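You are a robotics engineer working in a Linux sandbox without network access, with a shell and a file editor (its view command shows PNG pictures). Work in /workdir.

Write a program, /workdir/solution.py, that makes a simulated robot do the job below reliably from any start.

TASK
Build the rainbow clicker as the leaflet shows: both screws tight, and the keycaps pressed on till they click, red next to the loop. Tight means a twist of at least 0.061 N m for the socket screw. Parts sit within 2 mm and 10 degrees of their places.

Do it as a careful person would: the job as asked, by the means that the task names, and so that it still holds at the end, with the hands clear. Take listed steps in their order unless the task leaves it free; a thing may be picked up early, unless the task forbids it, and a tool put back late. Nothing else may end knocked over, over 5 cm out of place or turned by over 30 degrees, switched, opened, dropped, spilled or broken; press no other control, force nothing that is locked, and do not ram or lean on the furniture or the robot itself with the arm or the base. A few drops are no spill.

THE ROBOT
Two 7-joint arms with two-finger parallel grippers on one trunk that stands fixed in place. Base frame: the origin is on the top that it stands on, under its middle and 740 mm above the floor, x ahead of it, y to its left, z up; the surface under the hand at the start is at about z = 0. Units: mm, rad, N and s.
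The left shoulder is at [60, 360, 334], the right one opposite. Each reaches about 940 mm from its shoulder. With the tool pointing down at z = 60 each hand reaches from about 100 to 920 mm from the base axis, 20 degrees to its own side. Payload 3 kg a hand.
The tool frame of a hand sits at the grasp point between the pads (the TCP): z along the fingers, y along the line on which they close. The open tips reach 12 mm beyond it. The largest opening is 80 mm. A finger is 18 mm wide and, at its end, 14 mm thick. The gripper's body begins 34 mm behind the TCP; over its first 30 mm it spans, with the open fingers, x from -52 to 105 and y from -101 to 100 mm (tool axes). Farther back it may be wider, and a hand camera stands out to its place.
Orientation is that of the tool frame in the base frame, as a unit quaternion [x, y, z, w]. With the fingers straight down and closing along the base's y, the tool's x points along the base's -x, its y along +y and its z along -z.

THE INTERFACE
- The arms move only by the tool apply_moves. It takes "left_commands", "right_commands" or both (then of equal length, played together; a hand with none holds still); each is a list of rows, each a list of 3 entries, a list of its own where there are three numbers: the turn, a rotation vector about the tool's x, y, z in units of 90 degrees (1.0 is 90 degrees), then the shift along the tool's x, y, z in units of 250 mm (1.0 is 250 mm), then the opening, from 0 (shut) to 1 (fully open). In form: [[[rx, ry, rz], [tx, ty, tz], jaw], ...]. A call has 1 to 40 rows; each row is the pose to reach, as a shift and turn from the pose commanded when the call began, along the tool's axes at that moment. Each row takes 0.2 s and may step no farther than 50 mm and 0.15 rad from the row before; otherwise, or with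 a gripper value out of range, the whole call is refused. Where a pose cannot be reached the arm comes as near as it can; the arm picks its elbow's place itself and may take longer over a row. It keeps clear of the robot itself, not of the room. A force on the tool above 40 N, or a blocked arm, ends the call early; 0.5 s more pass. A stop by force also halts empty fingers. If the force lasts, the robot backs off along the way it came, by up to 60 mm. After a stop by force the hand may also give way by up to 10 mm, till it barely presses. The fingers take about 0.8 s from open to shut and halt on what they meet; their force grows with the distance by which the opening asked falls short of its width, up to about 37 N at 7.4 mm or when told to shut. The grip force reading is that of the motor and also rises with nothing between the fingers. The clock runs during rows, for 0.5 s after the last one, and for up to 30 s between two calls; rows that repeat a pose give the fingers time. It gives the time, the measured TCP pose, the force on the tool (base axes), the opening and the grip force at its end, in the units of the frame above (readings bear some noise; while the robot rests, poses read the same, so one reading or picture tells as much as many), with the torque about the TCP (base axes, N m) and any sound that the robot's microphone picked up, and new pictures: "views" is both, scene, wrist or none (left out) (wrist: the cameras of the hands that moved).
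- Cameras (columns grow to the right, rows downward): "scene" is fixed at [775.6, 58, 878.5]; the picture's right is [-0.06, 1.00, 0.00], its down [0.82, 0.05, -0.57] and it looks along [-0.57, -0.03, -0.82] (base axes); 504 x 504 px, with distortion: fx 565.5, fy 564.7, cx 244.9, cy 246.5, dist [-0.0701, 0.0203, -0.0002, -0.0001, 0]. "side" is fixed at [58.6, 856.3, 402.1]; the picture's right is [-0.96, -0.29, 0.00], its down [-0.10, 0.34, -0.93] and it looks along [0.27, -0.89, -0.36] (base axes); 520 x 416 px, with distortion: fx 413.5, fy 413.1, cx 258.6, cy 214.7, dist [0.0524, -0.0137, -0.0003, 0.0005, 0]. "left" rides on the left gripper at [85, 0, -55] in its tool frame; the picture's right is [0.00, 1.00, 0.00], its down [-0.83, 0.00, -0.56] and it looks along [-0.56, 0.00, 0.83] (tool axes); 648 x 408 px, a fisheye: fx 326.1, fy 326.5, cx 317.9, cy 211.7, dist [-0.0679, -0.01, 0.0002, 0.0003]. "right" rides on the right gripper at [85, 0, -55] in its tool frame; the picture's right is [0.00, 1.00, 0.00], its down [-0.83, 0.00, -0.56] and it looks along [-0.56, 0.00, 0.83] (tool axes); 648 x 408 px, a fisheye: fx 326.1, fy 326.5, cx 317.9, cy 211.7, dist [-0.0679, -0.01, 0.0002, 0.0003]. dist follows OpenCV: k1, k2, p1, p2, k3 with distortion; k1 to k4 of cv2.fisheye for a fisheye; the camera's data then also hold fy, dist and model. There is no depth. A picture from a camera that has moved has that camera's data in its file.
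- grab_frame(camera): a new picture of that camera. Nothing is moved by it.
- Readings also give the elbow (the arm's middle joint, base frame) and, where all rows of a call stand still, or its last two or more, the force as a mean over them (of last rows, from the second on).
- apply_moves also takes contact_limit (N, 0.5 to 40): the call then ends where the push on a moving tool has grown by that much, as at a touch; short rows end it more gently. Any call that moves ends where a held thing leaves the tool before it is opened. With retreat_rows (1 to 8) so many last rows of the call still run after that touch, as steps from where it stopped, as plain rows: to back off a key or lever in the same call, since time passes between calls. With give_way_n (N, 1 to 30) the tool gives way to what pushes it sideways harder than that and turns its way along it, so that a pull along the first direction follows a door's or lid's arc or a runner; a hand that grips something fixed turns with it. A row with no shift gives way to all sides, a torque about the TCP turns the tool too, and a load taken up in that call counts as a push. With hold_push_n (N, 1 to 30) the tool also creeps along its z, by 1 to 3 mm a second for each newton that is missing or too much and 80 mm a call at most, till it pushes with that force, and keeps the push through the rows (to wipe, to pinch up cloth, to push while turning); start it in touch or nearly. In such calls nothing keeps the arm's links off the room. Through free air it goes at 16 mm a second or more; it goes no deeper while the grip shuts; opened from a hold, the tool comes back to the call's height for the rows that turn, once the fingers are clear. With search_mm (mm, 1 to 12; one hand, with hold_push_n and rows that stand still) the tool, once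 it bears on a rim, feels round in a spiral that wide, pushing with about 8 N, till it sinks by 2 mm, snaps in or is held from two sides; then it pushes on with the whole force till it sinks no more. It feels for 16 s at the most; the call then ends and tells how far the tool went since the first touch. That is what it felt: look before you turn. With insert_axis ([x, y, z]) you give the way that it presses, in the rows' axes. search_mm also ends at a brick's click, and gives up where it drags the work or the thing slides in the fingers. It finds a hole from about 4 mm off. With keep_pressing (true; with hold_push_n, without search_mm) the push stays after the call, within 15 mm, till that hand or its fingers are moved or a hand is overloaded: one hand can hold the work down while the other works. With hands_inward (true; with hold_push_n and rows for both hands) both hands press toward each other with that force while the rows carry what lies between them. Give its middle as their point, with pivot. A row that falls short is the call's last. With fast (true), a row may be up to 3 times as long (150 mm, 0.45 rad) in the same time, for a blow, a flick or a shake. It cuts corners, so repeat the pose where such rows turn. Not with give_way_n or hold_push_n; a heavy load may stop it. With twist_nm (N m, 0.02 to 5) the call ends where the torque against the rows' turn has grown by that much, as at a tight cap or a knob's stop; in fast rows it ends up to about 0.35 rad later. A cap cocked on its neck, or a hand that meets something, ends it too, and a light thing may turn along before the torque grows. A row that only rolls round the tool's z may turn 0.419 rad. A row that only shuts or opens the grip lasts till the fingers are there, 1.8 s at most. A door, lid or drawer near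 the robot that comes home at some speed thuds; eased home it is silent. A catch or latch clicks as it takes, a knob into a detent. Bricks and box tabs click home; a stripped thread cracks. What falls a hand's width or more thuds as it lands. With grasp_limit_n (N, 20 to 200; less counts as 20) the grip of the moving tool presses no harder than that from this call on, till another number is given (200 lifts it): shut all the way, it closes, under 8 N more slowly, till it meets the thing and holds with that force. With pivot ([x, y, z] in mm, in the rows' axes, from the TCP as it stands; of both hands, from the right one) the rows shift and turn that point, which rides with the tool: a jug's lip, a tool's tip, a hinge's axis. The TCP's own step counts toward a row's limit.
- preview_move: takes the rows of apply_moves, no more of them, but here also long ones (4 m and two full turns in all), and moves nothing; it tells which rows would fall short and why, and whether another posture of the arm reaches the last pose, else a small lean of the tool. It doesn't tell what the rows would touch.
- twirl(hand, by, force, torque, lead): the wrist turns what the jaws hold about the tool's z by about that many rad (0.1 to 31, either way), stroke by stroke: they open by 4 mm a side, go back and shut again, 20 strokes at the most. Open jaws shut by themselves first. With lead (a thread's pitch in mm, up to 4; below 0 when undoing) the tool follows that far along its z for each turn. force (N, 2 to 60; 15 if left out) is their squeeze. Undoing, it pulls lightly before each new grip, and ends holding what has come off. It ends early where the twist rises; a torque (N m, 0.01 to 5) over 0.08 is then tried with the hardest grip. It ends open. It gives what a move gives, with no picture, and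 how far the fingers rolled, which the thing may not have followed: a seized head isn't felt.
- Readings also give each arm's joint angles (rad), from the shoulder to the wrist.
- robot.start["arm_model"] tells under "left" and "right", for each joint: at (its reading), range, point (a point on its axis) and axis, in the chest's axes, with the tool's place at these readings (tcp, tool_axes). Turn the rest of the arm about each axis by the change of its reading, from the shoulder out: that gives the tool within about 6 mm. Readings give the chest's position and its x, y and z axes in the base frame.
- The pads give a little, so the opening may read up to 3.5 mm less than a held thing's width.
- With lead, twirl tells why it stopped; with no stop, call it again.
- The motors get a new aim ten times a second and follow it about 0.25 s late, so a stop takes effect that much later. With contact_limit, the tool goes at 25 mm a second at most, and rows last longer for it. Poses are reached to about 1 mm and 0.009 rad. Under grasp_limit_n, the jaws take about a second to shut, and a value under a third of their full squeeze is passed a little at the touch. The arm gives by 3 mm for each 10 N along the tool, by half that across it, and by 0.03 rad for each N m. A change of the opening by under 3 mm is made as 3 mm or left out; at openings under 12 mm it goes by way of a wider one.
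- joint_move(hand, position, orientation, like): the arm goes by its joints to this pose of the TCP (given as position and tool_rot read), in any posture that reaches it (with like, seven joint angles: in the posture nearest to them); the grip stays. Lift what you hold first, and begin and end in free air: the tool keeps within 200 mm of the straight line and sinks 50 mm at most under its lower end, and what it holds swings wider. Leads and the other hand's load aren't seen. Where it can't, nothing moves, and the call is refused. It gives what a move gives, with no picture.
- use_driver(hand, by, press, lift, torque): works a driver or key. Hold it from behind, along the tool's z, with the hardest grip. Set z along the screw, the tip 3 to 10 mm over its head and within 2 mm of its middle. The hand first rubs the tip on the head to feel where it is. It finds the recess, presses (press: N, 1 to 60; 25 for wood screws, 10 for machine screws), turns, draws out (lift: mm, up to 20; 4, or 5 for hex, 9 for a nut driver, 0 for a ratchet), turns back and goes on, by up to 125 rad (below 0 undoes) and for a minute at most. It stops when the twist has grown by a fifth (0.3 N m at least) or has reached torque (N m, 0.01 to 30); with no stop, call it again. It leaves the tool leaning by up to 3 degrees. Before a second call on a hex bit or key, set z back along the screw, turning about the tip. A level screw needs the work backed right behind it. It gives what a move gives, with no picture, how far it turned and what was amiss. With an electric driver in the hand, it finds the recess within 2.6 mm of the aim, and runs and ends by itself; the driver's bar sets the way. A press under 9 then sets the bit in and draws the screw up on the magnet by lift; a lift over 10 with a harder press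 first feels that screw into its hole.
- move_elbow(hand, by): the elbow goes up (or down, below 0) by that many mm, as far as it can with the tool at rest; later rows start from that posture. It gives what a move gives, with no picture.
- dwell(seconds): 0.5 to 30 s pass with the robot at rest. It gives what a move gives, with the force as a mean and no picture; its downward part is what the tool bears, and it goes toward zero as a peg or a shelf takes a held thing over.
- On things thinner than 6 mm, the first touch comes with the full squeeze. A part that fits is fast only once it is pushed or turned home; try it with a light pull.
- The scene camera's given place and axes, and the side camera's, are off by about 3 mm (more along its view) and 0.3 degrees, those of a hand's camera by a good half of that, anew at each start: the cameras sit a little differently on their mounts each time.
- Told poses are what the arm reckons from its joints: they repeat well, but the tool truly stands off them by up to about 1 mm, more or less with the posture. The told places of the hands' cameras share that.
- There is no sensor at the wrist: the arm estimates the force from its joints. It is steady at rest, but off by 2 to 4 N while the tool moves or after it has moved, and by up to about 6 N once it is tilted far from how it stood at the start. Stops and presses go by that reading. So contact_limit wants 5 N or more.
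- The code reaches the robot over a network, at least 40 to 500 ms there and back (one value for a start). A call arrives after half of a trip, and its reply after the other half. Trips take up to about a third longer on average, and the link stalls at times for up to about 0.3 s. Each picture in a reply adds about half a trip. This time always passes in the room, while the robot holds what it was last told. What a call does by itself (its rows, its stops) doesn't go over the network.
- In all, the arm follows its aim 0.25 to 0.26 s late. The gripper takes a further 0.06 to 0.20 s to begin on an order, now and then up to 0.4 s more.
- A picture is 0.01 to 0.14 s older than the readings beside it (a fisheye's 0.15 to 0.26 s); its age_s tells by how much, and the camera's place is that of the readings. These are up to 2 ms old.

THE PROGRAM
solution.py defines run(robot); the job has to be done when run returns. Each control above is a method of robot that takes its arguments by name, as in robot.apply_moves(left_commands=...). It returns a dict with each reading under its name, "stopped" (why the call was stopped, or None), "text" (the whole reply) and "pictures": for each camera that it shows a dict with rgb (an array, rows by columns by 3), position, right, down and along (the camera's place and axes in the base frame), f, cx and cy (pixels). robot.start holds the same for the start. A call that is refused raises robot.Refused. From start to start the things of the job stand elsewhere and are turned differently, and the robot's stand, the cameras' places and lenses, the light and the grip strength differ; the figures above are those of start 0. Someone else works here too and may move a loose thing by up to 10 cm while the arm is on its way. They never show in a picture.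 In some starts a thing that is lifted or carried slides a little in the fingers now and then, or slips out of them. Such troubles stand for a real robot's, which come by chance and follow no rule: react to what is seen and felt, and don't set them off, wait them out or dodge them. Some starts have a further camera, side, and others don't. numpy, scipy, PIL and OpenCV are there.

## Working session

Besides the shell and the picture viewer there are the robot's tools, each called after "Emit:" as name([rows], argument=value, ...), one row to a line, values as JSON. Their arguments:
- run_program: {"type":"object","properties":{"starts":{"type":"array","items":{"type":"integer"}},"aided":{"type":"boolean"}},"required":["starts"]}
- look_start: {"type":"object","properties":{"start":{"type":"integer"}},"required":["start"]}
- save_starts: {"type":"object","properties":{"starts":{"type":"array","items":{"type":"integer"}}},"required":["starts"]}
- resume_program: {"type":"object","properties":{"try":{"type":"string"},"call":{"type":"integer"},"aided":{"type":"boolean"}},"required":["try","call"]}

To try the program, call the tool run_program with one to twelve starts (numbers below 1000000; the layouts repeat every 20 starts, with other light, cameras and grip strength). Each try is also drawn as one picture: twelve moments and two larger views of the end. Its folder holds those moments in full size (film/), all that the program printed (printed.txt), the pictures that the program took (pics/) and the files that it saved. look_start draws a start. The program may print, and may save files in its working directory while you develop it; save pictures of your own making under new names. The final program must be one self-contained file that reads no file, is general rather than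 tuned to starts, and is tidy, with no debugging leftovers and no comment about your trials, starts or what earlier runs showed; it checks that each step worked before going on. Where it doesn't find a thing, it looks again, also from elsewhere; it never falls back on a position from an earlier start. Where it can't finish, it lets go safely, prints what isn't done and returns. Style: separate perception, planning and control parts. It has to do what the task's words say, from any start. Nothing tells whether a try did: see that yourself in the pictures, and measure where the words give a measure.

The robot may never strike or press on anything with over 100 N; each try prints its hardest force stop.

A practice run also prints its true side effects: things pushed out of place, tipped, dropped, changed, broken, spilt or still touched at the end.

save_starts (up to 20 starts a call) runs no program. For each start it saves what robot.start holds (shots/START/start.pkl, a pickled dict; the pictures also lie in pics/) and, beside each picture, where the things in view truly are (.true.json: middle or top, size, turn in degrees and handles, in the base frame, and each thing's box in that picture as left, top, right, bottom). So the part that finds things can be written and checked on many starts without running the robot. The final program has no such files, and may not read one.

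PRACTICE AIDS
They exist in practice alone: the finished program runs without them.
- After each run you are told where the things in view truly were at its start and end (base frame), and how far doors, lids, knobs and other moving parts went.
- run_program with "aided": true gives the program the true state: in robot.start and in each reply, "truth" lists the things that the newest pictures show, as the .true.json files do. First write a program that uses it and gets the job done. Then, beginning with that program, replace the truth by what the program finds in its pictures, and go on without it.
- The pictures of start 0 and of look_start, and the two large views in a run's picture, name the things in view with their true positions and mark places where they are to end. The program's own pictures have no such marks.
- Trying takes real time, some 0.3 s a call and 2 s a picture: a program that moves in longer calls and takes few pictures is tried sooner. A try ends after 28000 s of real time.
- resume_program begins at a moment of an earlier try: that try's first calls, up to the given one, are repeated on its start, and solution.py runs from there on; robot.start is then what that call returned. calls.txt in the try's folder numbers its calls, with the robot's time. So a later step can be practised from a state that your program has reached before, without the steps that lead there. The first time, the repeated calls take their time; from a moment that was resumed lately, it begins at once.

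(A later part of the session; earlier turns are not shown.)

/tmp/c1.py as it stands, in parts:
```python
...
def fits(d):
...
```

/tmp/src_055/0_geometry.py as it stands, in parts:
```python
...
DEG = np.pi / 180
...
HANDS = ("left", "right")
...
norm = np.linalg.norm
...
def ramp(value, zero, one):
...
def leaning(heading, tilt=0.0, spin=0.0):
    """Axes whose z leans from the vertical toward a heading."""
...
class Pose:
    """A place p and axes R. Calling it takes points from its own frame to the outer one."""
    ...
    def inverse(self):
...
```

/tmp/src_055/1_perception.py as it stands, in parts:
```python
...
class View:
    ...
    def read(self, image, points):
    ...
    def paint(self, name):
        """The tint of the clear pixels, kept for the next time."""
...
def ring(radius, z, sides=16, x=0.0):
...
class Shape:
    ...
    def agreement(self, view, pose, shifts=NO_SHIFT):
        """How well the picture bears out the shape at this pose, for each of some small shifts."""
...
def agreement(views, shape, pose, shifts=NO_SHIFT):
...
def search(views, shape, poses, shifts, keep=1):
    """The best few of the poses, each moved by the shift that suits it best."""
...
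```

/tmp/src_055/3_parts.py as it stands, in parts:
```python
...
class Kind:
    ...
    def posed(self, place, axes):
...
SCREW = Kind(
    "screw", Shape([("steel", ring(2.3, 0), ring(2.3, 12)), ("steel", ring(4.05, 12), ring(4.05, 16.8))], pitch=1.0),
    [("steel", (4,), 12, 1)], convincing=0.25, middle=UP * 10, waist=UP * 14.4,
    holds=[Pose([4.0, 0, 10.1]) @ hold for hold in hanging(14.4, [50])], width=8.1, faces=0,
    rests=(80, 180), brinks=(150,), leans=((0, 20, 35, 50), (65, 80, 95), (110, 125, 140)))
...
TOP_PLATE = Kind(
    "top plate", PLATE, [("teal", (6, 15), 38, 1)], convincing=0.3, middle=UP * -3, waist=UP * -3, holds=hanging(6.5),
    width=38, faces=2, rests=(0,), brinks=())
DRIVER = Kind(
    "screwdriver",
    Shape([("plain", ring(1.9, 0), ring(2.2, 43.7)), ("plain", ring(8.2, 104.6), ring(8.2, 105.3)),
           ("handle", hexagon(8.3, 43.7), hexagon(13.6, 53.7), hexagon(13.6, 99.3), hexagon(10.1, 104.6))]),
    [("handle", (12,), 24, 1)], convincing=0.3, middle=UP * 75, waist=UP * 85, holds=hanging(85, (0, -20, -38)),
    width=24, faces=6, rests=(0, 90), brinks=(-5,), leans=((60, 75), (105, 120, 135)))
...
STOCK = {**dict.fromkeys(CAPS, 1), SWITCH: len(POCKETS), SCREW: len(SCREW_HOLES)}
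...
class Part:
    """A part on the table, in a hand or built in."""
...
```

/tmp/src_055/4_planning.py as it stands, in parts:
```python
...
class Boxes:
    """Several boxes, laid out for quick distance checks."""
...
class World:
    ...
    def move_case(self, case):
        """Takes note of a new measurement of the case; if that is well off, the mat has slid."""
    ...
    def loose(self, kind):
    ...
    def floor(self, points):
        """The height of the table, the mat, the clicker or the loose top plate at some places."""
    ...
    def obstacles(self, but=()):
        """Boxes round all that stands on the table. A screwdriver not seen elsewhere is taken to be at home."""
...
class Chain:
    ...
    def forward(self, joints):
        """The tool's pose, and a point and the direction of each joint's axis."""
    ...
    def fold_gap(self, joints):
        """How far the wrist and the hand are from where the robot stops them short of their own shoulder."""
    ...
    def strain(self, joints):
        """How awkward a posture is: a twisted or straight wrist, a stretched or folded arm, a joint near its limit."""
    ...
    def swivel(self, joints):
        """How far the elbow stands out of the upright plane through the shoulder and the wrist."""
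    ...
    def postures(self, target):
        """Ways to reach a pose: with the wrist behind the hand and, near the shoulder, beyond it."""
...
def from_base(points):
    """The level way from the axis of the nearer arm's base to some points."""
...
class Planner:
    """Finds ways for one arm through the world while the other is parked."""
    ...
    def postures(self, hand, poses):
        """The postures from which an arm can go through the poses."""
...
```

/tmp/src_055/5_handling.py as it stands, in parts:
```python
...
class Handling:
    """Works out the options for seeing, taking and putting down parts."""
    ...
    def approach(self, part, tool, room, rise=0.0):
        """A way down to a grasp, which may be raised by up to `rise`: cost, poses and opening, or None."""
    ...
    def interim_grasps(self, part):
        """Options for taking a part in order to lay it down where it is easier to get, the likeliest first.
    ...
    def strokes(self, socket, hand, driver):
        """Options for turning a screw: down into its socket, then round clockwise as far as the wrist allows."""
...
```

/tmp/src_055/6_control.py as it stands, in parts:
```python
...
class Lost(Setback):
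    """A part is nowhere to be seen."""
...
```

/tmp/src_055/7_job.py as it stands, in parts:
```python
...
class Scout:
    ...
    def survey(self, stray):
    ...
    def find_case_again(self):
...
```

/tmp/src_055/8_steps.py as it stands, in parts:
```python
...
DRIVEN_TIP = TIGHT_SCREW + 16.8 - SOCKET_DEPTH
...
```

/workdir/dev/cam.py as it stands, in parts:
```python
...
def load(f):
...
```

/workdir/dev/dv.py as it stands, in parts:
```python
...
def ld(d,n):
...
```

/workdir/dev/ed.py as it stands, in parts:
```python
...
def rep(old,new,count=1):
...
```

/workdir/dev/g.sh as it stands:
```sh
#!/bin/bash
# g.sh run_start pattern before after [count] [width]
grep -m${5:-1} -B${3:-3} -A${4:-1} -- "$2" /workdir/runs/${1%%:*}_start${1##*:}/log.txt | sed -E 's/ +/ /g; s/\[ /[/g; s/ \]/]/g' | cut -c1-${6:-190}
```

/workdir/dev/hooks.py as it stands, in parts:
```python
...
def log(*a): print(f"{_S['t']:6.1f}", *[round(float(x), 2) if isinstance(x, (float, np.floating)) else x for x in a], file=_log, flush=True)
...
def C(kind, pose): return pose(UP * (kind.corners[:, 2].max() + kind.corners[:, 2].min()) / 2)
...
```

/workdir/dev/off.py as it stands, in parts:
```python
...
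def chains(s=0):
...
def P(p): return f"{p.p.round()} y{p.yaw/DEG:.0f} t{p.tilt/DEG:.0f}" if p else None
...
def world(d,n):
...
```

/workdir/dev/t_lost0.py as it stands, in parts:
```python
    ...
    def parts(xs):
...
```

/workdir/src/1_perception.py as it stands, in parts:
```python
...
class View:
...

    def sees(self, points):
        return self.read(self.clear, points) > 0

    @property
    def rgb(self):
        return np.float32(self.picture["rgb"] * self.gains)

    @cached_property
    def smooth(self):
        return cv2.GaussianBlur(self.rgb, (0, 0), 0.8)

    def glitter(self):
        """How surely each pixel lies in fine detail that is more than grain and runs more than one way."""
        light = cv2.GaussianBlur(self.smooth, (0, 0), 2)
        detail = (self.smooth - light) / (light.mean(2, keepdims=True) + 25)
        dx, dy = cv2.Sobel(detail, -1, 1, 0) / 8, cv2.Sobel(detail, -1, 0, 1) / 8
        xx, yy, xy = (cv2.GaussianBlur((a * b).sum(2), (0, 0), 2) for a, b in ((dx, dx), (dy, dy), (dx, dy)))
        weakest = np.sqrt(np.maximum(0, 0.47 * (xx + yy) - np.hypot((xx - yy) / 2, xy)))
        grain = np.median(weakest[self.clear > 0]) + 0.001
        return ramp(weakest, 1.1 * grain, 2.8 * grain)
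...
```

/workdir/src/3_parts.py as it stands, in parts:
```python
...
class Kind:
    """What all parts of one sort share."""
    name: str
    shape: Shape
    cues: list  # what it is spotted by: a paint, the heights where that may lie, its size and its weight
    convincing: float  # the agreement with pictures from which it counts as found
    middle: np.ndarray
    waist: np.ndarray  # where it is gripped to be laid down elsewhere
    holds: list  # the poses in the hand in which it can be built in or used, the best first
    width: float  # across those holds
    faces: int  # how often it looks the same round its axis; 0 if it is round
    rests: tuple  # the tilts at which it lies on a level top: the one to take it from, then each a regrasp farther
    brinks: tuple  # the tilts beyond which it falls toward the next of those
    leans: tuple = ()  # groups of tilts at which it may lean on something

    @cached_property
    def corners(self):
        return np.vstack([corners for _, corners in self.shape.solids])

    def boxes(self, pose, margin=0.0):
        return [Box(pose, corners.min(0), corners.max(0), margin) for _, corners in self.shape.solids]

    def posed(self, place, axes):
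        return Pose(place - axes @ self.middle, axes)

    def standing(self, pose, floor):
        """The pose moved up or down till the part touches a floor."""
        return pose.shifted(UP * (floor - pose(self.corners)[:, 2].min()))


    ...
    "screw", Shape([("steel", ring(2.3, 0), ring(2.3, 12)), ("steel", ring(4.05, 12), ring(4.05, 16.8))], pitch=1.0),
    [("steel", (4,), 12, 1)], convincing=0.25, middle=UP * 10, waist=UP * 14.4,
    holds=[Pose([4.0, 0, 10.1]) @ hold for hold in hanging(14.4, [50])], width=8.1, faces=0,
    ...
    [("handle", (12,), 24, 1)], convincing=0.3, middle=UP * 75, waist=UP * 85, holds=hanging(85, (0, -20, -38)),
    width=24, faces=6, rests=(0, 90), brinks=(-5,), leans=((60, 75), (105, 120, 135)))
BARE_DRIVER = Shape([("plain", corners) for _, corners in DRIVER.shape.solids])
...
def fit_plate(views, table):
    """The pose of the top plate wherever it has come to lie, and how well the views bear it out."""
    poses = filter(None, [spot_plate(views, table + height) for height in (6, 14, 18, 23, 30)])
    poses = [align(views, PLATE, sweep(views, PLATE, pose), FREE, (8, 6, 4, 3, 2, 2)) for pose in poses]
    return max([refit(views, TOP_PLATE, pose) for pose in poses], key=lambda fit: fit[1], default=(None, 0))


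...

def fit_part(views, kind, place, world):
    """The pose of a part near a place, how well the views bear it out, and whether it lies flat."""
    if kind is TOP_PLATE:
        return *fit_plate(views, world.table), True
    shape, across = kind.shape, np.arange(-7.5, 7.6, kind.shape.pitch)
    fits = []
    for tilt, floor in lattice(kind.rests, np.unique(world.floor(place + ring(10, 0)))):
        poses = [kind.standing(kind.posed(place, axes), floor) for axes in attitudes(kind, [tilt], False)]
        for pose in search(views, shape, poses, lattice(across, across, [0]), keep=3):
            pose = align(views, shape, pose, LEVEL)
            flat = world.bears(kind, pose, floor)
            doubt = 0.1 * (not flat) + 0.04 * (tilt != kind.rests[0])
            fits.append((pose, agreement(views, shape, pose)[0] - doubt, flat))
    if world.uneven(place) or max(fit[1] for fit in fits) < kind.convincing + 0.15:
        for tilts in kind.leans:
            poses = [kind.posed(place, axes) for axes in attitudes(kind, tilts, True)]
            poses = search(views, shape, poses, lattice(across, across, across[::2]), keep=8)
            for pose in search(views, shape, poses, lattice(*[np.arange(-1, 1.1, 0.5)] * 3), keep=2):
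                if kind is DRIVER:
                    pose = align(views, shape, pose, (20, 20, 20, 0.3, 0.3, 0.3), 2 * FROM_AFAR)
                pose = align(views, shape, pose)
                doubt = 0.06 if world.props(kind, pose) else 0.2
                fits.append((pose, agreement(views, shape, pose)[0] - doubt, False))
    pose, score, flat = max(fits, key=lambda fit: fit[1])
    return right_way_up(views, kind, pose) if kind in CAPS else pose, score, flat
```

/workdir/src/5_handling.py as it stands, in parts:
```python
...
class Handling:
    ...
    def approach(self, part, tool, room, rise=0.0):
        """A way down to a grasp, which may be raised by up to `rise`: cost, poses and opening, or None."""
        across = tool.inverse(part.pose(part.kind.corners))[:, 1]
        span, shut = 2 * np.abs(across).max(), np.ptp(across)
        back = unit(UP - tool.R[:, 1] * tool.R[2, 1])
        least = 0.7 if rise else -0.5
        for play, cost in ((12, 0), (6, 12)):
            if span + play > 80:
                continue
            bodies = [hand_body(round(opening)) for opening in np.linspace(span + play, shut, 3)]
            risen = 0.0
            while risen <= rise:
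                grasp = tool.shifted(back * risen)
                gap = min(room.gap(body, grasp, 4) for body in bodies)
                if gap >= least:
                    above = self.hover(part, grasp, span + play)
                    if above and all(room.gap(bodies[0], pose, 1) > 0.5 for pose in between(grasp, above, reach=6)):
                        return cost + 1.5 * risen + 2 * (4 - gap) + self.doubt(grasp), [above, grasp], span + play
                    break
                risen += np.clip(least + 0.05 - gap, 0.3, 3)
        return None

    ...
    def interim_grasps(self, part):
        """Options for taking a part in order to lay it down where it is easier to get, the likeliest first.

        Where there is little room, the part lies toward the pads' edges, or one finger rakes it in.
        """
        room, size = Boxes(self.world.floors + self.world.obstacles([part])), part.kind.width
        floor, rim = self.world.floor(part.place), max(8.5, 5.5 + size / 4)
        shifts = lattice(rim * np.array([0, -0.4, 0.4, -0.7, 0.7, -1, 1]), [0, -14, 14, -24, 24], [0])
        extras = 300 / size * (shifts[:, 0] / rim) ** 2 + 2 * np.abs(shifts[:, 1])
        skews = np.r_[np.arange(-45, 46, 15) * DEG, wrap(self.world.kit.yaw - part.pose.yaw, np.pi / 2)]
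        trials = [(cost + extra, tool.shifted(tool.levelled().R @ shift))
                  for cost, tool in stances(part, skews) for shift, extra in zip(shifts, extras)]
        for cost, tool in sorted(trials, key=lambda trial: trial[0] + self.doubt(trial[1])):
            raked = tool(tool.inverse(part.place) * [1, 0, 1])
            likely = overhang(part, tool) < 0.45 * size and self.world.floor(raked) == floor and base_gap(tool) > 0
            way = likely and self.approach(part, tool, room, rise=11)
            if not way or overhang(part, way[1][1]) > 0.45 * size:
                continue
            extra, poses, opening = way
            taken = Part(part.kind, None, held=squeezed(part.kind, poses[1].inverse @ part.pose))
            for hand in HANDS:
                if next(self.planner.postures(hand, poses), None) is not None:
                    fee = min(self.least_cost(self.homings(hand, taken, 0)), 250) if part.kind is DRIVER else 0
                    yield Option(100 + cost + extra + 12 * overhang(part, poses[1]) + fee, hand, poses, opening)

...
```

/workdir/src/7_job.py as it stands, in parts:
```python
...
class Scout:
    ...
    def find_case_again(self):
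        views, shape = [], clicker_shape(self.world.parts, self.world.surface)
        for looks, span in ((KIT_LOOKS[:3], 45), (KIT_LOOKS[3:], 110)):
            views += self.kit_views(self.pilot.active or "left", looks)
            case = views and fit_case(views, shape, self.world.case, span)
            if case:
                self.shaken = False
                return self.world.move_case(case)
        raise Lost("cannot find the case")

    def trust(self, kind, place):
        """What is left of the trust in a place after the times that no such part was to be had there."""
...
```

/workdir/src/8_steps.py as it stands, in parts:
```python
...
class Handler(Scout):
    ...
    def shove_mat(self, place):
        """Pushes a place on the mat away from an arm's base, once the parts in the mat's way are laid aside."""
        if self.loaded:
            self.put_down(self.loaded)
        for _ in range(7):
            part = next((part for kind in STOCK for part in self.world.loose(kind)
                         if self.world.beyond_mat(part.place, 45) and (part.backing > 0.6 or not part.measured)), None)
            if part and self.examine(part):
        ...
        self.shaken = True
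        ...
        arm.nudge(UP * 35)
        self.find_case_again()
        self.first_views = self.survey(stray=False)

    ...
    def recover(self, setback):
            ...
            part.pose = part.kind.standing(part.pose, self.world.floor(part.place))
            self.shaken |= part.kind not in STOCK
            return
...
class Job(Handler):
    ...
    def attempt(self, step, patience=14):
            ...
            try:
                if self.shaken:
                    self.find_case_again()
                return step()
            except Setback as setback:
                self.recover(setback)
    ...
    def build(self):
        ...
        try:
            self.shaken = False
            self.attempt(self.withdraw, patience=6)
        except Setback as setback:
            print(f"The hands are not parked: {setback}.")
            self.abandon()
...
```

```bash
cd /workdir && python - <<'E'
import pickle,numpy as np
out=pickle.load(open('/tmp/scr2.pkl','rb'))
f=lambda r:f"{r[0]} {r[1]} s{r[2]:.2f} e{r[3]:.0f} riv{r[4]:.2f} p90 {r[6]:.2f} p75 {r[7]:.2f} {r[8].round()}"
k=lambda r:r[2]-2*max(r[4]-0.13,0)
print('neg');[print(f(r),round(k(r),2)) for r in sorted([r for r in out if r[3]>12],key=k)[::-1][:16]]
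print('pos');[print(f(r),round(k(r),2)) for r in sorted([r for r in out if r[3]<4],key=lambda r:-r[4])[:6]]
E
```

```text
neg
051_start149 106 s0.36 e25 riv0.10 p90 0.03 p75 -0.07 [258. 131.   3.] 0.36
051_start149 109 s0.28 e39 riv-0.02 p90 -0.09 p75 -0.13 [215. 134.   4.] 0.28
051_start149 110 s0.27 e43 riv-0.05 p90 -0.10 p75 -0.15 [205. 132.   3.] 0.27
054_start171 79 s0.26 e12 riv0.05 p90 -0.05 p75 -0.08 [371.  54.   9.] 0.26
052_start112 134 s0.25 e120 riv0.09 p90 -0.04 p75 -0.16 [349. 191.   6.] 0.25
050_start125 46 s0.25 e174 riv0.10 p90 0.02 p75 -0.08 [270. 350.  -0.] 0.25
049_start100 272 s0.25 e145 riv-0.07 p90 -0.12 p75 -0.15 [357.  21.   2.] 0.25
052_start112 170 s0.24 e112 riv-0.11 p90 -0.15 p75 -0.18 [381. 292.  19.] 0.24
051_start149 121 s0.24 e154 riv-0.14 p90 -0.20 p75 -0.21 [392. 181.   5.] 0.24
047_start65 28 s0.24 e171 riv0.04 p90 -0.02 p75 -0.13 [270. 344.  -1.] 0.24
055_start188 97 s0.23 e26 riv0.09 p90 -0.02 p75 -0.13 [290. 162.  23.] 0.23
054_start171 80 s0.23 e12 riv0.10 p90 -0.04 p75 -0.10 [350.  52.   8.] 0.23
054_start165 36 s0.23 e171 riv0.11 p90 0.03 p75 -0.09 [273. 345.   2.] 0.23
051_start149 125 s0.23 e179 riv-0.18 p90 -0.20 p75 -0.20 [394. 230.   5.] 0.23
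049_start100 273 s0.23 e145 riv-0.04 p90 -0.13 p75 -0.15 [357.  21.   2.] 0.23
047_start52 55 s0.23 e263 riv0.12 p90 0.02 p75 -0.05 [148. 368.  -7.] 0.23
pos
049_start101 89 s0.42 e1 riv0.26 p90 0.03 p75 -0.17 [407. 119.   5.] 0.15
039_start40 73 s0.42 e1 riv0.20 p90 0.04 p75 -0.12 [371. 206.   3.] 0.27
052_start146 56 s0.53 e1 riv0.20 p90 0.07 p75 -0.06 [336. 146.   6.] 0.4
049_start104 66 s0.47 e1 riv0.20 p90 -0.01 p75 -0.16 [420. 133.   9.] 0.34
054_start176 73 s0.39 e2 riv0.19 p90 0.02 p75 -0.16 [377. 263.   4.] 0.27
049_start100 201 s0.45 e1 riv0.19 p90 0.04 p75 -0.13 [371. 206.   2.] 0.33
```

```bash
cd /workdir && dev/g.sh 055:198 "STEP 11" 0 36 1 190 | grep -v -E "POSTURE|elbow|standing"; python dev/fv.py 055 2 1.3 198:110 198:111 198:113 198:114
```

```text
1092.8 STEP 11 tighten 94.0 real 1313
1104.4 STOP right the held thing left the tool None [1. 3.2 0.7] 0.0
1104.4 SETBACK the right arm was stopped: stopped in row 17 (right hand): the held thing left the tool; the commanded pose is now the measured one v103
1105.3 grip 0.0 [1.3 3.2 0.8] 34.4
1119.0 change True 11s
1128.5 fit_case v106 [0.92 -0.01 0.09] ag0.65 es0.76
1142.3 take see the screwdriver right c3 [426.08 -281.79 134.88] y180.0 t180.0 [0.5 -0.1 -0.3 2.8 -0.1 0.4 0.3] cpu0.1
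1146.0 take see the screwdriver right c3 [396.08 -264.47 134.88] y-60.0 t180.0 [0.7 -0.2 -0.5 2.9 -0.2 0.4 -1.7] cpu0.1
1150.3 take see the screwdriver right c0 [381. -74.92 117.52] y-90.0 t150.0 [0.9 0.2 -0.1 2.4 -0.4 1. -0.4] cpu0.1
1155.2 take see the screwdriver right c25 [385.4 -122.28 138.19] y150.0 t165.0 [0.9 -0. -0.2 2.7 -0.7 0.4 1.8] cpu0.1
1158.6 take see the screwdriver right c18 [446.67 -149.26 106.06] y-150.0 t165.0 [0.8 0.2 -0.3 2.4 0.1 0.8 -0.1] cpu0.0
1164.9 take see the screwdriver right c32 [434.69 -156.18 107.88] y30.0 t180.0 [0.7 0.1 -0.2 2.6 0.1 0.4 -3.2] cpu0.1
1165.8 fit screwdriver [111, 112] [469.43 -286.02 8.75] y36.4 t88.8 s0.61 False TRUE [-0.2 -0.6 -1.9] y-177.0 t90
1174.0 take see the screwdriver right c40 [487.3 -271.3 107.88] y-150.0 t180.0 [0.3 0.1 -0.1 2.6 0. 0.4 -0.3] cpu0.1
1174.9 fit screwdriver [111, 112, 113] [469.47 -286.62 8.04] y-177.3 t90.0 s0.67 False TRUE [0. 0. -0.1] y-177.0 t90
1191.3 change True 16s
1192.5 take see the screwdriver right c34 [475.33 -278.21 106.06] y30.0 t165.0 [-0.8 0.2 0.8 2.8 -0.5 0. -3.1] cpu0.7
1194.2 fit screwdriver [111, 112, 113, 114] [469.22 -286.62 8.7] y-177.3 t90.0 s0.67 False TRUE [0.2 0. -0.7] y-177.0 t90
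1194.2 SETBACK found no way to take the screwdriver v114
1194.2 SETBACK found no way to get at the screwdriver v114
1194.2 SETBACK found no way to get at the screwdriver v114
1194.2 SETBACK found no way to get at the screwdriver v114
1194.2 SETBACK found no way to get at the screwdriver v114
1194.2 SETBACK cannot get at the screwdriver v114
1236.6 change True 11s
1247.5 take see the screwdriver right c0 [450.91 -281.79 117.51] y180.0 t150.0 [-0.2 0.2 0.4 2.4 -0. 1.1 0.2] cpu0.1
1254.9 take see the screwdriver right c25 [401.68 -284.33 138.18] y30.0 t165.0 [-0.2 -0.1 0.5 2.7 -0. 0.8 -3.4] cpu0.1
```

View /workdir/pics/a.png

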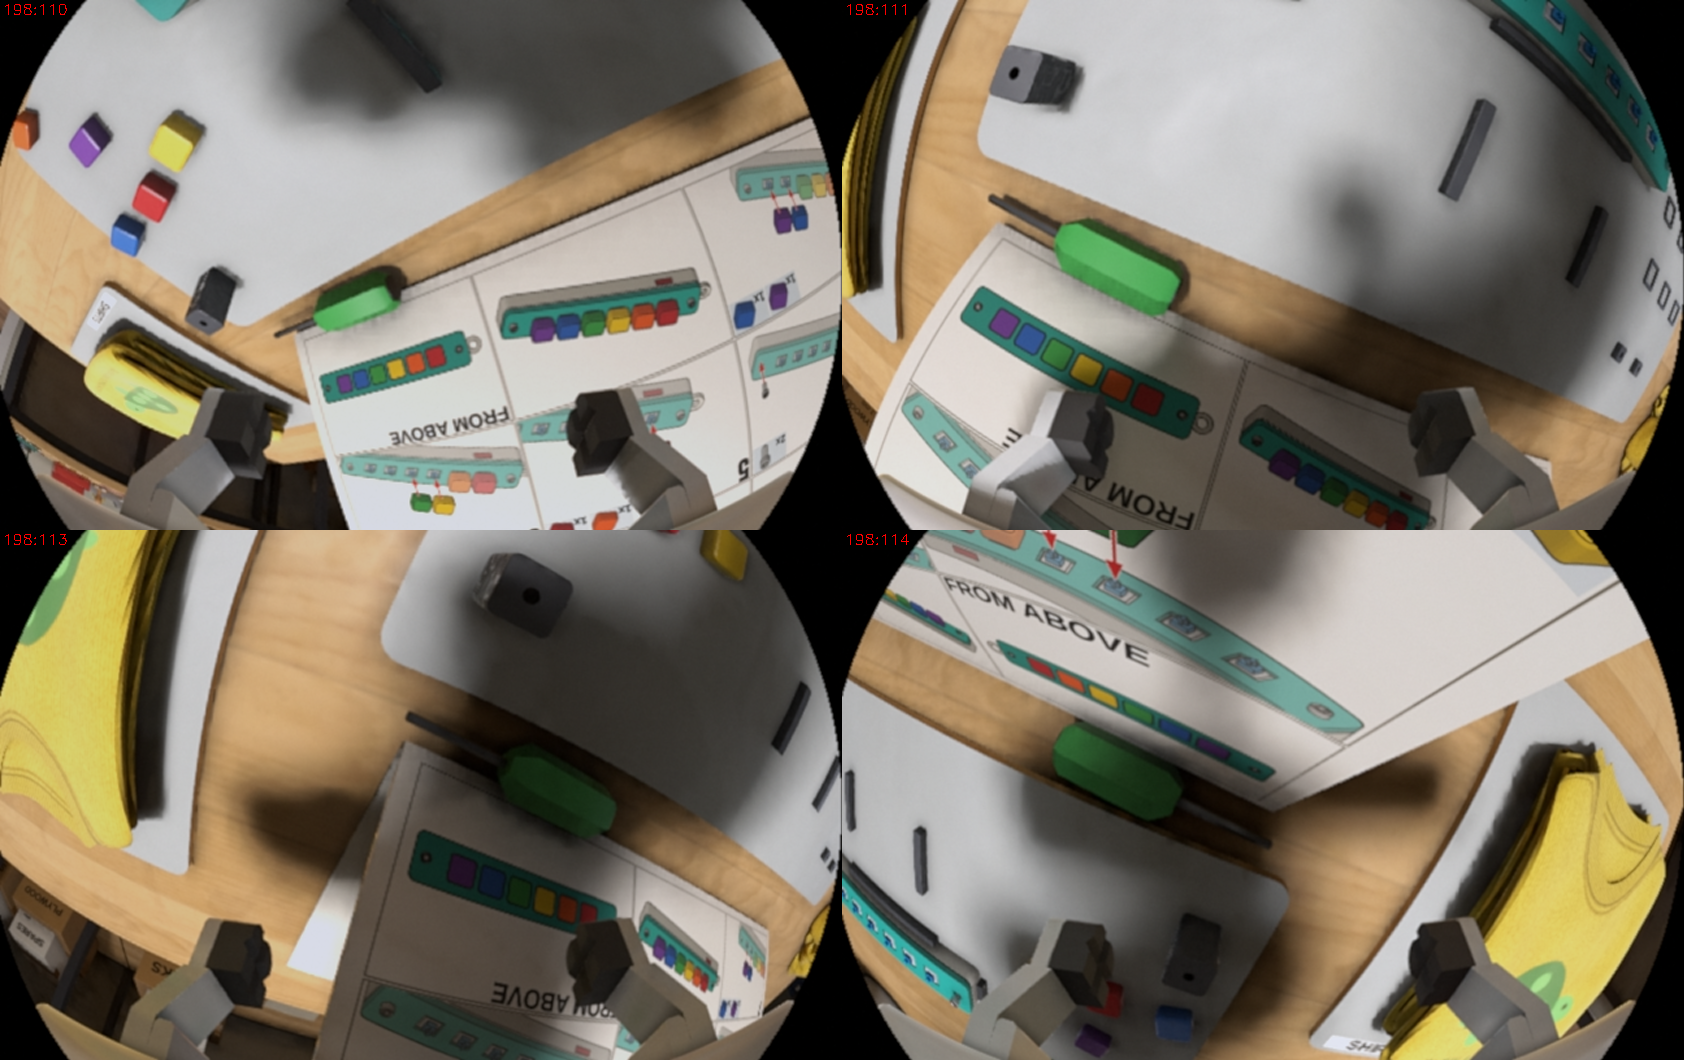

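```bash
cd /workdir && python - <<'E'
import pickle,numpy as np
out=pickle.load(open('/tmp/scr2.pkl','rb'))
N=[r for r in out if r[3]>12 and r[2]>0.27]
print(' '.join(f"{r[2]:.2f}/{r[4]:.2f}/{r[6]:.2f}/{r[7]:.2f}" for r in sorted(N,key=lambda r:r[6])))
Pp=[r for r in out if r[3]<4]
print();print(' '.join(f"{r[2]:.2f}/{r[4]:.2f}/{r[6]:.2f}/{r[7]:.2f}" for r in sorted(Pp,key=lambda r:-r[6])[:20]))
print();print(' '.join(f"{r[2]:.2f}/{r[5]:.2f}" for r in sorted(Pp,key=lambda r:-r[5])[:20]))
print();print(' '.join(f"{r[2]:.2f}/{r[5]:.2f}" for r in sorted(N,key=lambda r:r[5])))
E
```

```text
0.28/-0.02/-0.09/-0.13 0.39/0.27/-0.00/-0.09 0.29/0.18/0.00/-0.16 0.33/0.24/0.00/-0.10 0.31/0.24/0.01/-0.08 0.30/0.27/0.01/-0.17 0.36/0.29/0.02/-0.07 0.32/0.24/0.03/-0.09 0.32/0.39/0.03/-0.13 0.36/0.10/0.03/-0.07 0.37/0.22/0.04/-0.08 0.29/0.26/0.04/-0.07 0.41/0.29/0.04/-0.08 0.29/0.18/0.05/-0.10 0.32/0.18/0.05/-0.10 0.29/0.24/0.05/-0.15 0.35/0.22/0.05/-0.10 0.30/0.27/0.05/-0.13 0.31/0.26/0.05/-0.06 0.40/0.35/0.06/-0.14 0.39/0.26/0.06/-0.04 0.33/0.25/0.06/-0.09 0.42/0.34/0.08/-0.01 0.30/0.22/0.08/-0.05 0.33/0.29/0.08/-0.06 0.35/0.28/0.08/-0.01 0.31/0.26/0.08/-0.04 0.30/0.26/0.09/0.00 0.36/0.26/0.09/-0.06 0.34/0.26/0.09/0.02 0.34/0.24/0.09/-0.05 0.35/0.23/0.10/-0.05 0.35/0.24/0.10/0.03 0.39/0.31/0.11/0.04 0.32/0.25/0.12/-0.03 0.35/0.26/0.12/-0.05 0.34/0.30/0.12/0.02 0.34/0.31/0.12/0.02 0.36/0.36/0.12/0.07 0.32/0.24/0.13/-0.04 0.30/0.33/0.13/-0.01 0.41/0.31/0.13/0.02 0.36/0.38/0.13/0.00 0.36/0.30/0.13/-0.03 0.31/0.34/0.13/-0.06 0.38/0.28/0.13/0.06 0.30/0.26/0.13/0.01 0.35/0.28/0.15/0.03 0.37/0.29/0.15/-0.04 0.35/0.28/0.16/-0.02 0.35/0.43/0.17/-0.03 0.34/0.36/0.18/-0.02

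0.47/0.16/0.08/-0.06 0.53/0.20/0.07/-0.06 0.54/0.18/0.06/-0.09 0.33/0.13/0.06/-0.00 0.47/0.17/0.05/-0.08 0.35/0.12/0.05/-0.00 0.44/0.17/0.05/-0.18 0.33/0.12/0.05/0.01 0.52/0.19/0.05/-0.01 0.45/0.17/0.04/-0.08 0.38/0.13/0.04/-0.02 0.42/0.20/0.04/-0.12 0.47/0.14/0.04/-0.09 0.43/0.18/0.04/-0.16 0.45/0.19/0.04/-0.13 0.50/0.19/0.03/-0.17 0.30/0.13/0.03/-0.02 0.44/0.16/0.03/-0.17 0.46/0.19/0.03/-0.21 0.37/0.12/0.03/-0.05

0.30/0.13 0.38/0.13 0.33/0.13 0.35/0.12 0.33/0.12 0.36/0.10 0.40/0.08 0.27/0.07 0.36/0.06 0.35/0.06 0.28/0.05 0.54/0.02 0.40/0.00 0.40/0.00 0.47/-0.00 0.52/-0.02 0.36/-0.02 0.57/-0.02 0.39/-0.04 0.35/-0.04

0.36/-0.12 0.28/-0.08 0.32/0.12 0.37/0.16 0.29/0.18 0.32/0.18 0.29/0.18 0.34/0.21 0.32/0.22 0.35/0.22 0.37/0.22 0.30/0.22 0.35/0.23 0.34/0.24 0.29/0.24 0.31/0.24 0.32/0.24 0.33/0.24 0.32/0.24 0.35/0.24 0.33/0.25 0.39/0.26 0.31/0.26 0.30/0.26 0.30/0.26 0.34/0.26 0.36/0.26 0.29/0.26 0.31/0.26 0.35/0.26 0.39/0.27 0.30/0.27 0.30/0.27 0.35/0.28 0.38/0.28 0.36/0.28 0.35/0.28 0.35/0.28 0.36/0.29 0.33/0.29 0.41/0.29 0.36/0.30 0.34/0.30 0.34/0.31 0.41/0.31 0.39/0.31 0.30/0.33 0.31/0.34 0.42/0.34 0.40/0.35 0.36/0.36 0.35/0.43
```

```bash
cd /workdir && python - <<'E'
import sys
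sys.path.insert(0,'dev')
from ed import *
rep('''[("steel", (4,), 12, 1)], convincing=0.25,''','''[("steel", (4,), 12, 1)], convincing=0.21,''')
rep('''def fit_part(views, kind, place, world):''','''def lettering(views, pose):
    """How surely what looks like a screw in this pose is only print: then it fits nearly as well round about."""
    shifts = np.vstack([ring(radius, 0, 40) for radius in (18, 20, 22, 24)])
    poses = [SCREW.posed(pose(SCREW.middle), leaning(quarter * np.pi / 2) @ pose.R) for quarter in range(4)]
    return ramp(max(agreement(views, SCREW.shape, other, shifts).max() for other in poses), 0.13, 0.22)


def fit_part(views, kind, place, world):''')
rep('''    pose, score, flat = max(fits, key=lambda fit: fit[1])
''','''    pose, score, flat = max(fits, key=lambda fit: fit[1])
    if kind is SCREW and world.floor(place) == world.table:
        score -= 0.18 * lettering(views, pose)
''')
# end-to-end grip on the handle
rep('''    leans: tuple = ()  # groups of tilts at which it may lean on something
''','''    leans: tuple = ()  # groups of tilts at which it may lean on something
    spikes: int = 0  # how many of its first solids the fingers keep off
''')
rep('''    def boxes(self, pose, margin=0.0):''','''    @cached_property
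    def bulk(self):
        return np.vstack([corners for _, corners in self.shape.solids[self.spikes:]])

    def boxes(self, pose, margin=0.0):''')
rep('''leans=((60, 75), (105, 120, 135)))''','''leans=((60, 75), (105, 120, 135)), spikes=1)''')
rep('''tool.inverse(part.pose(part.kind.corners))[:, 1]''','''tool.inverse(part.pose(part.kind.bulk))[:, 1]''')
rep('''        room, size = Boxes(self.world.floors + self.world.obstacles([part])), part.kind.width
''','''        spikes, size = part.kind.boxes(part.pose)[:part.kind.spikes], part.kind.width
        room = Boxes(self.world.floors + self.world.obstacles([part]) + spikes)
''')
rep('''self.approach(part, tool, room, rise=11)''','''self.approach(part, tool, room, rise=14 if spikes else 11)''')
# plate that hides the case
rep('''                self.shaken = False
                return self.world.move_case(case)
        raise Lost("cannot find the case")
''','''                return self.world.move_case(case)
        if not self.world.loose(TOP_PLATE):  # which may have fallen on the case and hide it
            raise Lost("cannot find the case")
''')
rep('''                if self.shaken:
                    self.find_case_again()
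''','''                if self.shaken:
                    self.find_case_again()
                    self.shaken = False
''')
rep('''        self.find_case_again()
        self.first_views = self.survey(stray=False)''','''        self.find_case_again()
        self.shaken, self.first_views = False, self.survey(stray=False)''')
rep('''for height in (6, 14, 18, 23, 30)])''','''for height in (6, 14, 18, 23, 30, 37, 44)])''')
rep('''            self.shaken |= part.kind not in STOCK''','''            self.shaken |= part.kind is DRIVER''')
E
cat > /tmp/t1.py <<'E'
exec(open('/workdir/dev/off.py').read())
d='runs/055_start198'
S=sorted((pickle.load(open(f,'rb')) for f in glob.glob(d+'/s*.pkl')),key=lambda s:s['t'])
w=world(d,165)
for p in w.parts:
    if p.kind is DRIVER: print(P(p.pose),p.measured,p.flat,p.backing)
V=[ld(d,n) for n in (111,112,113)]
pose,sc,flat=fit_part(V,DRIVER,np.array([466,-212,9.]),w);print(P(pose),sc,flat)
w.parts=[p for p in w.parts if p.kind is not DRIVER]+[Part(DRIVER,pose,1,True,flat)]
H=Handling(Planner(chains(18),w));t=time.time()
for o in itertools.islice(H.interim_grasps(w.parts[-1]),8): print(round(o.cost),o.hand,P(o.poses[1]),round(o.opening),o.poses[1].inverse(w.parts[-1].place),round(time.time()-t))
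E
python /tmp/t1.py
cat > /tmp/t2.py <<'E'
exec(open('/workdir/dev/off.py').read())
import re
out=[]
for d in sorted(glob.glob('runs/05[2-5]*_start*')):
    step=0
    try: L=open(d+'/log.txt').read().splitlines()
    except: continue
    ns={}
    for l in L:
        m=re.search(r'STEP (\d+)',l)
        if m: step=int(m[1])
        m=re.search(r'sits v(\d+) .*ag([-\d.]+)',l)
        if m and 1<=step<=6: ns[int(m[1])]=float(m[2])
    f=open(d+'/fits.pkl','rb')
    try:
        while 1:
            n,fr,so,ma,pi,p,R=pickle.load(f)
            if n in ns and fr=='sits':
                v=ld(d,n);pts=Pose(p,R)(ring(2,15.4));out.append((round(float(v.read(v.paint('stem'),pts).mean()),2),ns[n],d[5:],n))
    except EOFError: pass
print(len(out));print(sorted(out)[:14]);print(sorted(out,key=lambda r:r[1])[:10])
E
python /tmp/t2.py
```

```text
[ 465. -287.    9.] y-63 t90 True True 0.01384128720099999
[ 469. -287.    8.] y-177 t90 0.6711145383001103 False
617 left [ 461. -212.   23.] y-177 t165 75 [-0.73  0.   15.62] 6
617 right [ 461. -212.   23.] y-177 t165 75 [-0.73  0.   15.62] 6
605 left [ 464. -212.   26.] y3 t136 75 [-11.39   0.    14.45] 6
605 right [ 464. -212.   26.] y3 t136 75 [-11.39   0.    14.45] 6
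616 left [ 461. -212.   23.] y-177 t151 75 [ 2.62  0.   15.51] 6
615 left [ 461. -212.   23.] y3 t150 75 [-2.84  0.   15.49] 6
620 left [ 458. -212.   24.] y-177 t180 75 [-8.05  0.   15.56] 7
620 right [ 458. -212.   24.] y-177 t180 75 [-8.05  0.   15.56] 7Traceback (most recent call last):
  File "/tmp/t2.py", line 14, in <module>
    f=open(d+'/fits.pkl','rb')
FileNotFoundError: [Errno 2] No such file or directory: 'runs/053_start150/fits.pkl'
```

```bash
cd /workdir && sed -i "s/^    f=open(d+'\/fits.pkl','rb')/    if not ns: continue\n    f=open(d+'\/fits.pkl','rb')/" /tmp/t2.py; python /tmp/t2.py
cat > /tmp/t3.py <<'E'
exec(open('/workdir/dev/off.py').read())
d='runs/055_start193'
w=world(d,109);C=chains(13);H=Handling(Planner(C,w))
print(P(w.case),w.drift,norm(from_base(w.case([94,0,0]))))
for q in ([0.7,0.6,0.5,2.,-0.4,0.3,-0.1],[0.44,1.49,1.52,1.38,-1.47,1.76,-3.64]): print(C['left'].swivel(np.array(q)),P(C['left'].forward(np.array(q))[0]))
print(C['left'].low,C['left'].high)
for p in w.parts:
    if p.kind is DRIVER: p.held=None;p.pose=w.holder
for hand in HANDS:
  for hold in DRIVER.holds:
    O=list(H.strokes([94,0,DRIVEN_TIP],hand,Part(DRIVER,None,held=hold)))
    R=sorted((round(o.cost+C[hand].strain(q)),len(o.poses)-2,round(o.poses[0].yaw/DEG),tuple(q.round(1).tolist()),round(C[hand].fold_gap(q))) for o in O for q in H.planner.postures(hand,o.poses))
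    print(hand,round(hold.tilt/DEG),len(O),len(R),R[:3])
E
python /tmp/t3.py
```

```text
215
[(0.0, 0.33, '055_start194', 26), (0.81, 0.56, '054_start167', 76), (0.85, 0.59, '055_start193', 63), (0.88, 0.45, '055_start183', 22), (0.9, 0.57, '052_start154', 27), (0.94, 0.45, '054_start171', 52), (0.94, 0.6, '052_start112', 73), (0.94, 0.63, '052_start148', 22), (0.95, 0.39, '054_start160', 22), (0.95, 0.57, '054_start165', 47), (0.95, 0.58, '055_start195', 32), (0.96, 0.58, '054_start167', 22), (0.96, 0.6, '055_start195', 27), (0.96, 0.63, '054_start171', 37)]
[(0.0, 0.33, '055_start194', 26), (0.95, 0.39, '054_start160', 22), (0.94, 0.45, '054_start171', 52), (0.88, 0.45, '055_start183', 22), (1.0, 0.51, '052_start143', 37), (0.98, 0.51, '052_start148', 27), (0.99, 0.53, '052_start112', 56), (1.0, 0.54, '055_start182', 37), (1.0, 0.55, '055_start194', 22), (1.0, 0.55, '055_start194', 50)]
[ 284. -187.   18.] y-91 t0 0.0 228.9982291024084
66.90767104301867 [ 286. -266.  130.] y92 t160
156.32019748158544 [ 284. -279.  128.] y-133 t167
[-2.86 -1.73 -2.86  0.1  -2.86 -0.58 -3.65] [2.86 1.73 2.86 3.04 2.86 3.12 2.08]
left 180 96 54 [(42, 4, -165, (1.2, 0.6, -0.0, 1.7, -0.0, 0.8, 1.5), 471), (42, 4, 135, (1.2, 0.6, -0.0, 1.7, -0.0, 0.8, 0.5), 471), (42, 4, 150, (1.2, 0.6, -0.0, 1.7, -0.0, 0.8, 0.7), 471)]
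left 160 96 24 [(49, 3, 135, (1.3, 0.5, -0.1, 1.9, -0.3, 0.4, 0.8), 404), (50, 3, 90, (1.2, 0.5, 0.1, 2.0, 0.3, 0.3, -0.6), 402), (51, 3, 105, (1.2, 0.5, 0.0, 2.0, 0.1, 0.3, -0.1), 405)]
left 142 80 12 [(73, 2, 105, (1.1, 0.6, 0.2, 2.1, 0.1, -0.2, -0.2), 363), (75, 2, 120, (1.6, 0.6, -0.4, 2.1, -0.3, -0.2, 0.6), 351), (80, 2, 90, (0.7, 0.6, 0.6, 2.1, 0.6, -0.1, -1.1), 333)]
right 180 96 0 []
right 160 96 0 []
right 142 96 10 [(71, 2, 75, (0.9, -0.2, -0.3, 2.9, -0.5, 1.1, -3.4), 118), (91, 2, 90, (1.0, -0.3, -0.4, 3.0, -0.7, 1.0, -3.5), 87), (92, 2, 90, (1.0, -0.3, -0.3, 3.0, -0.7, 1.0, -3.5), 89)]
```

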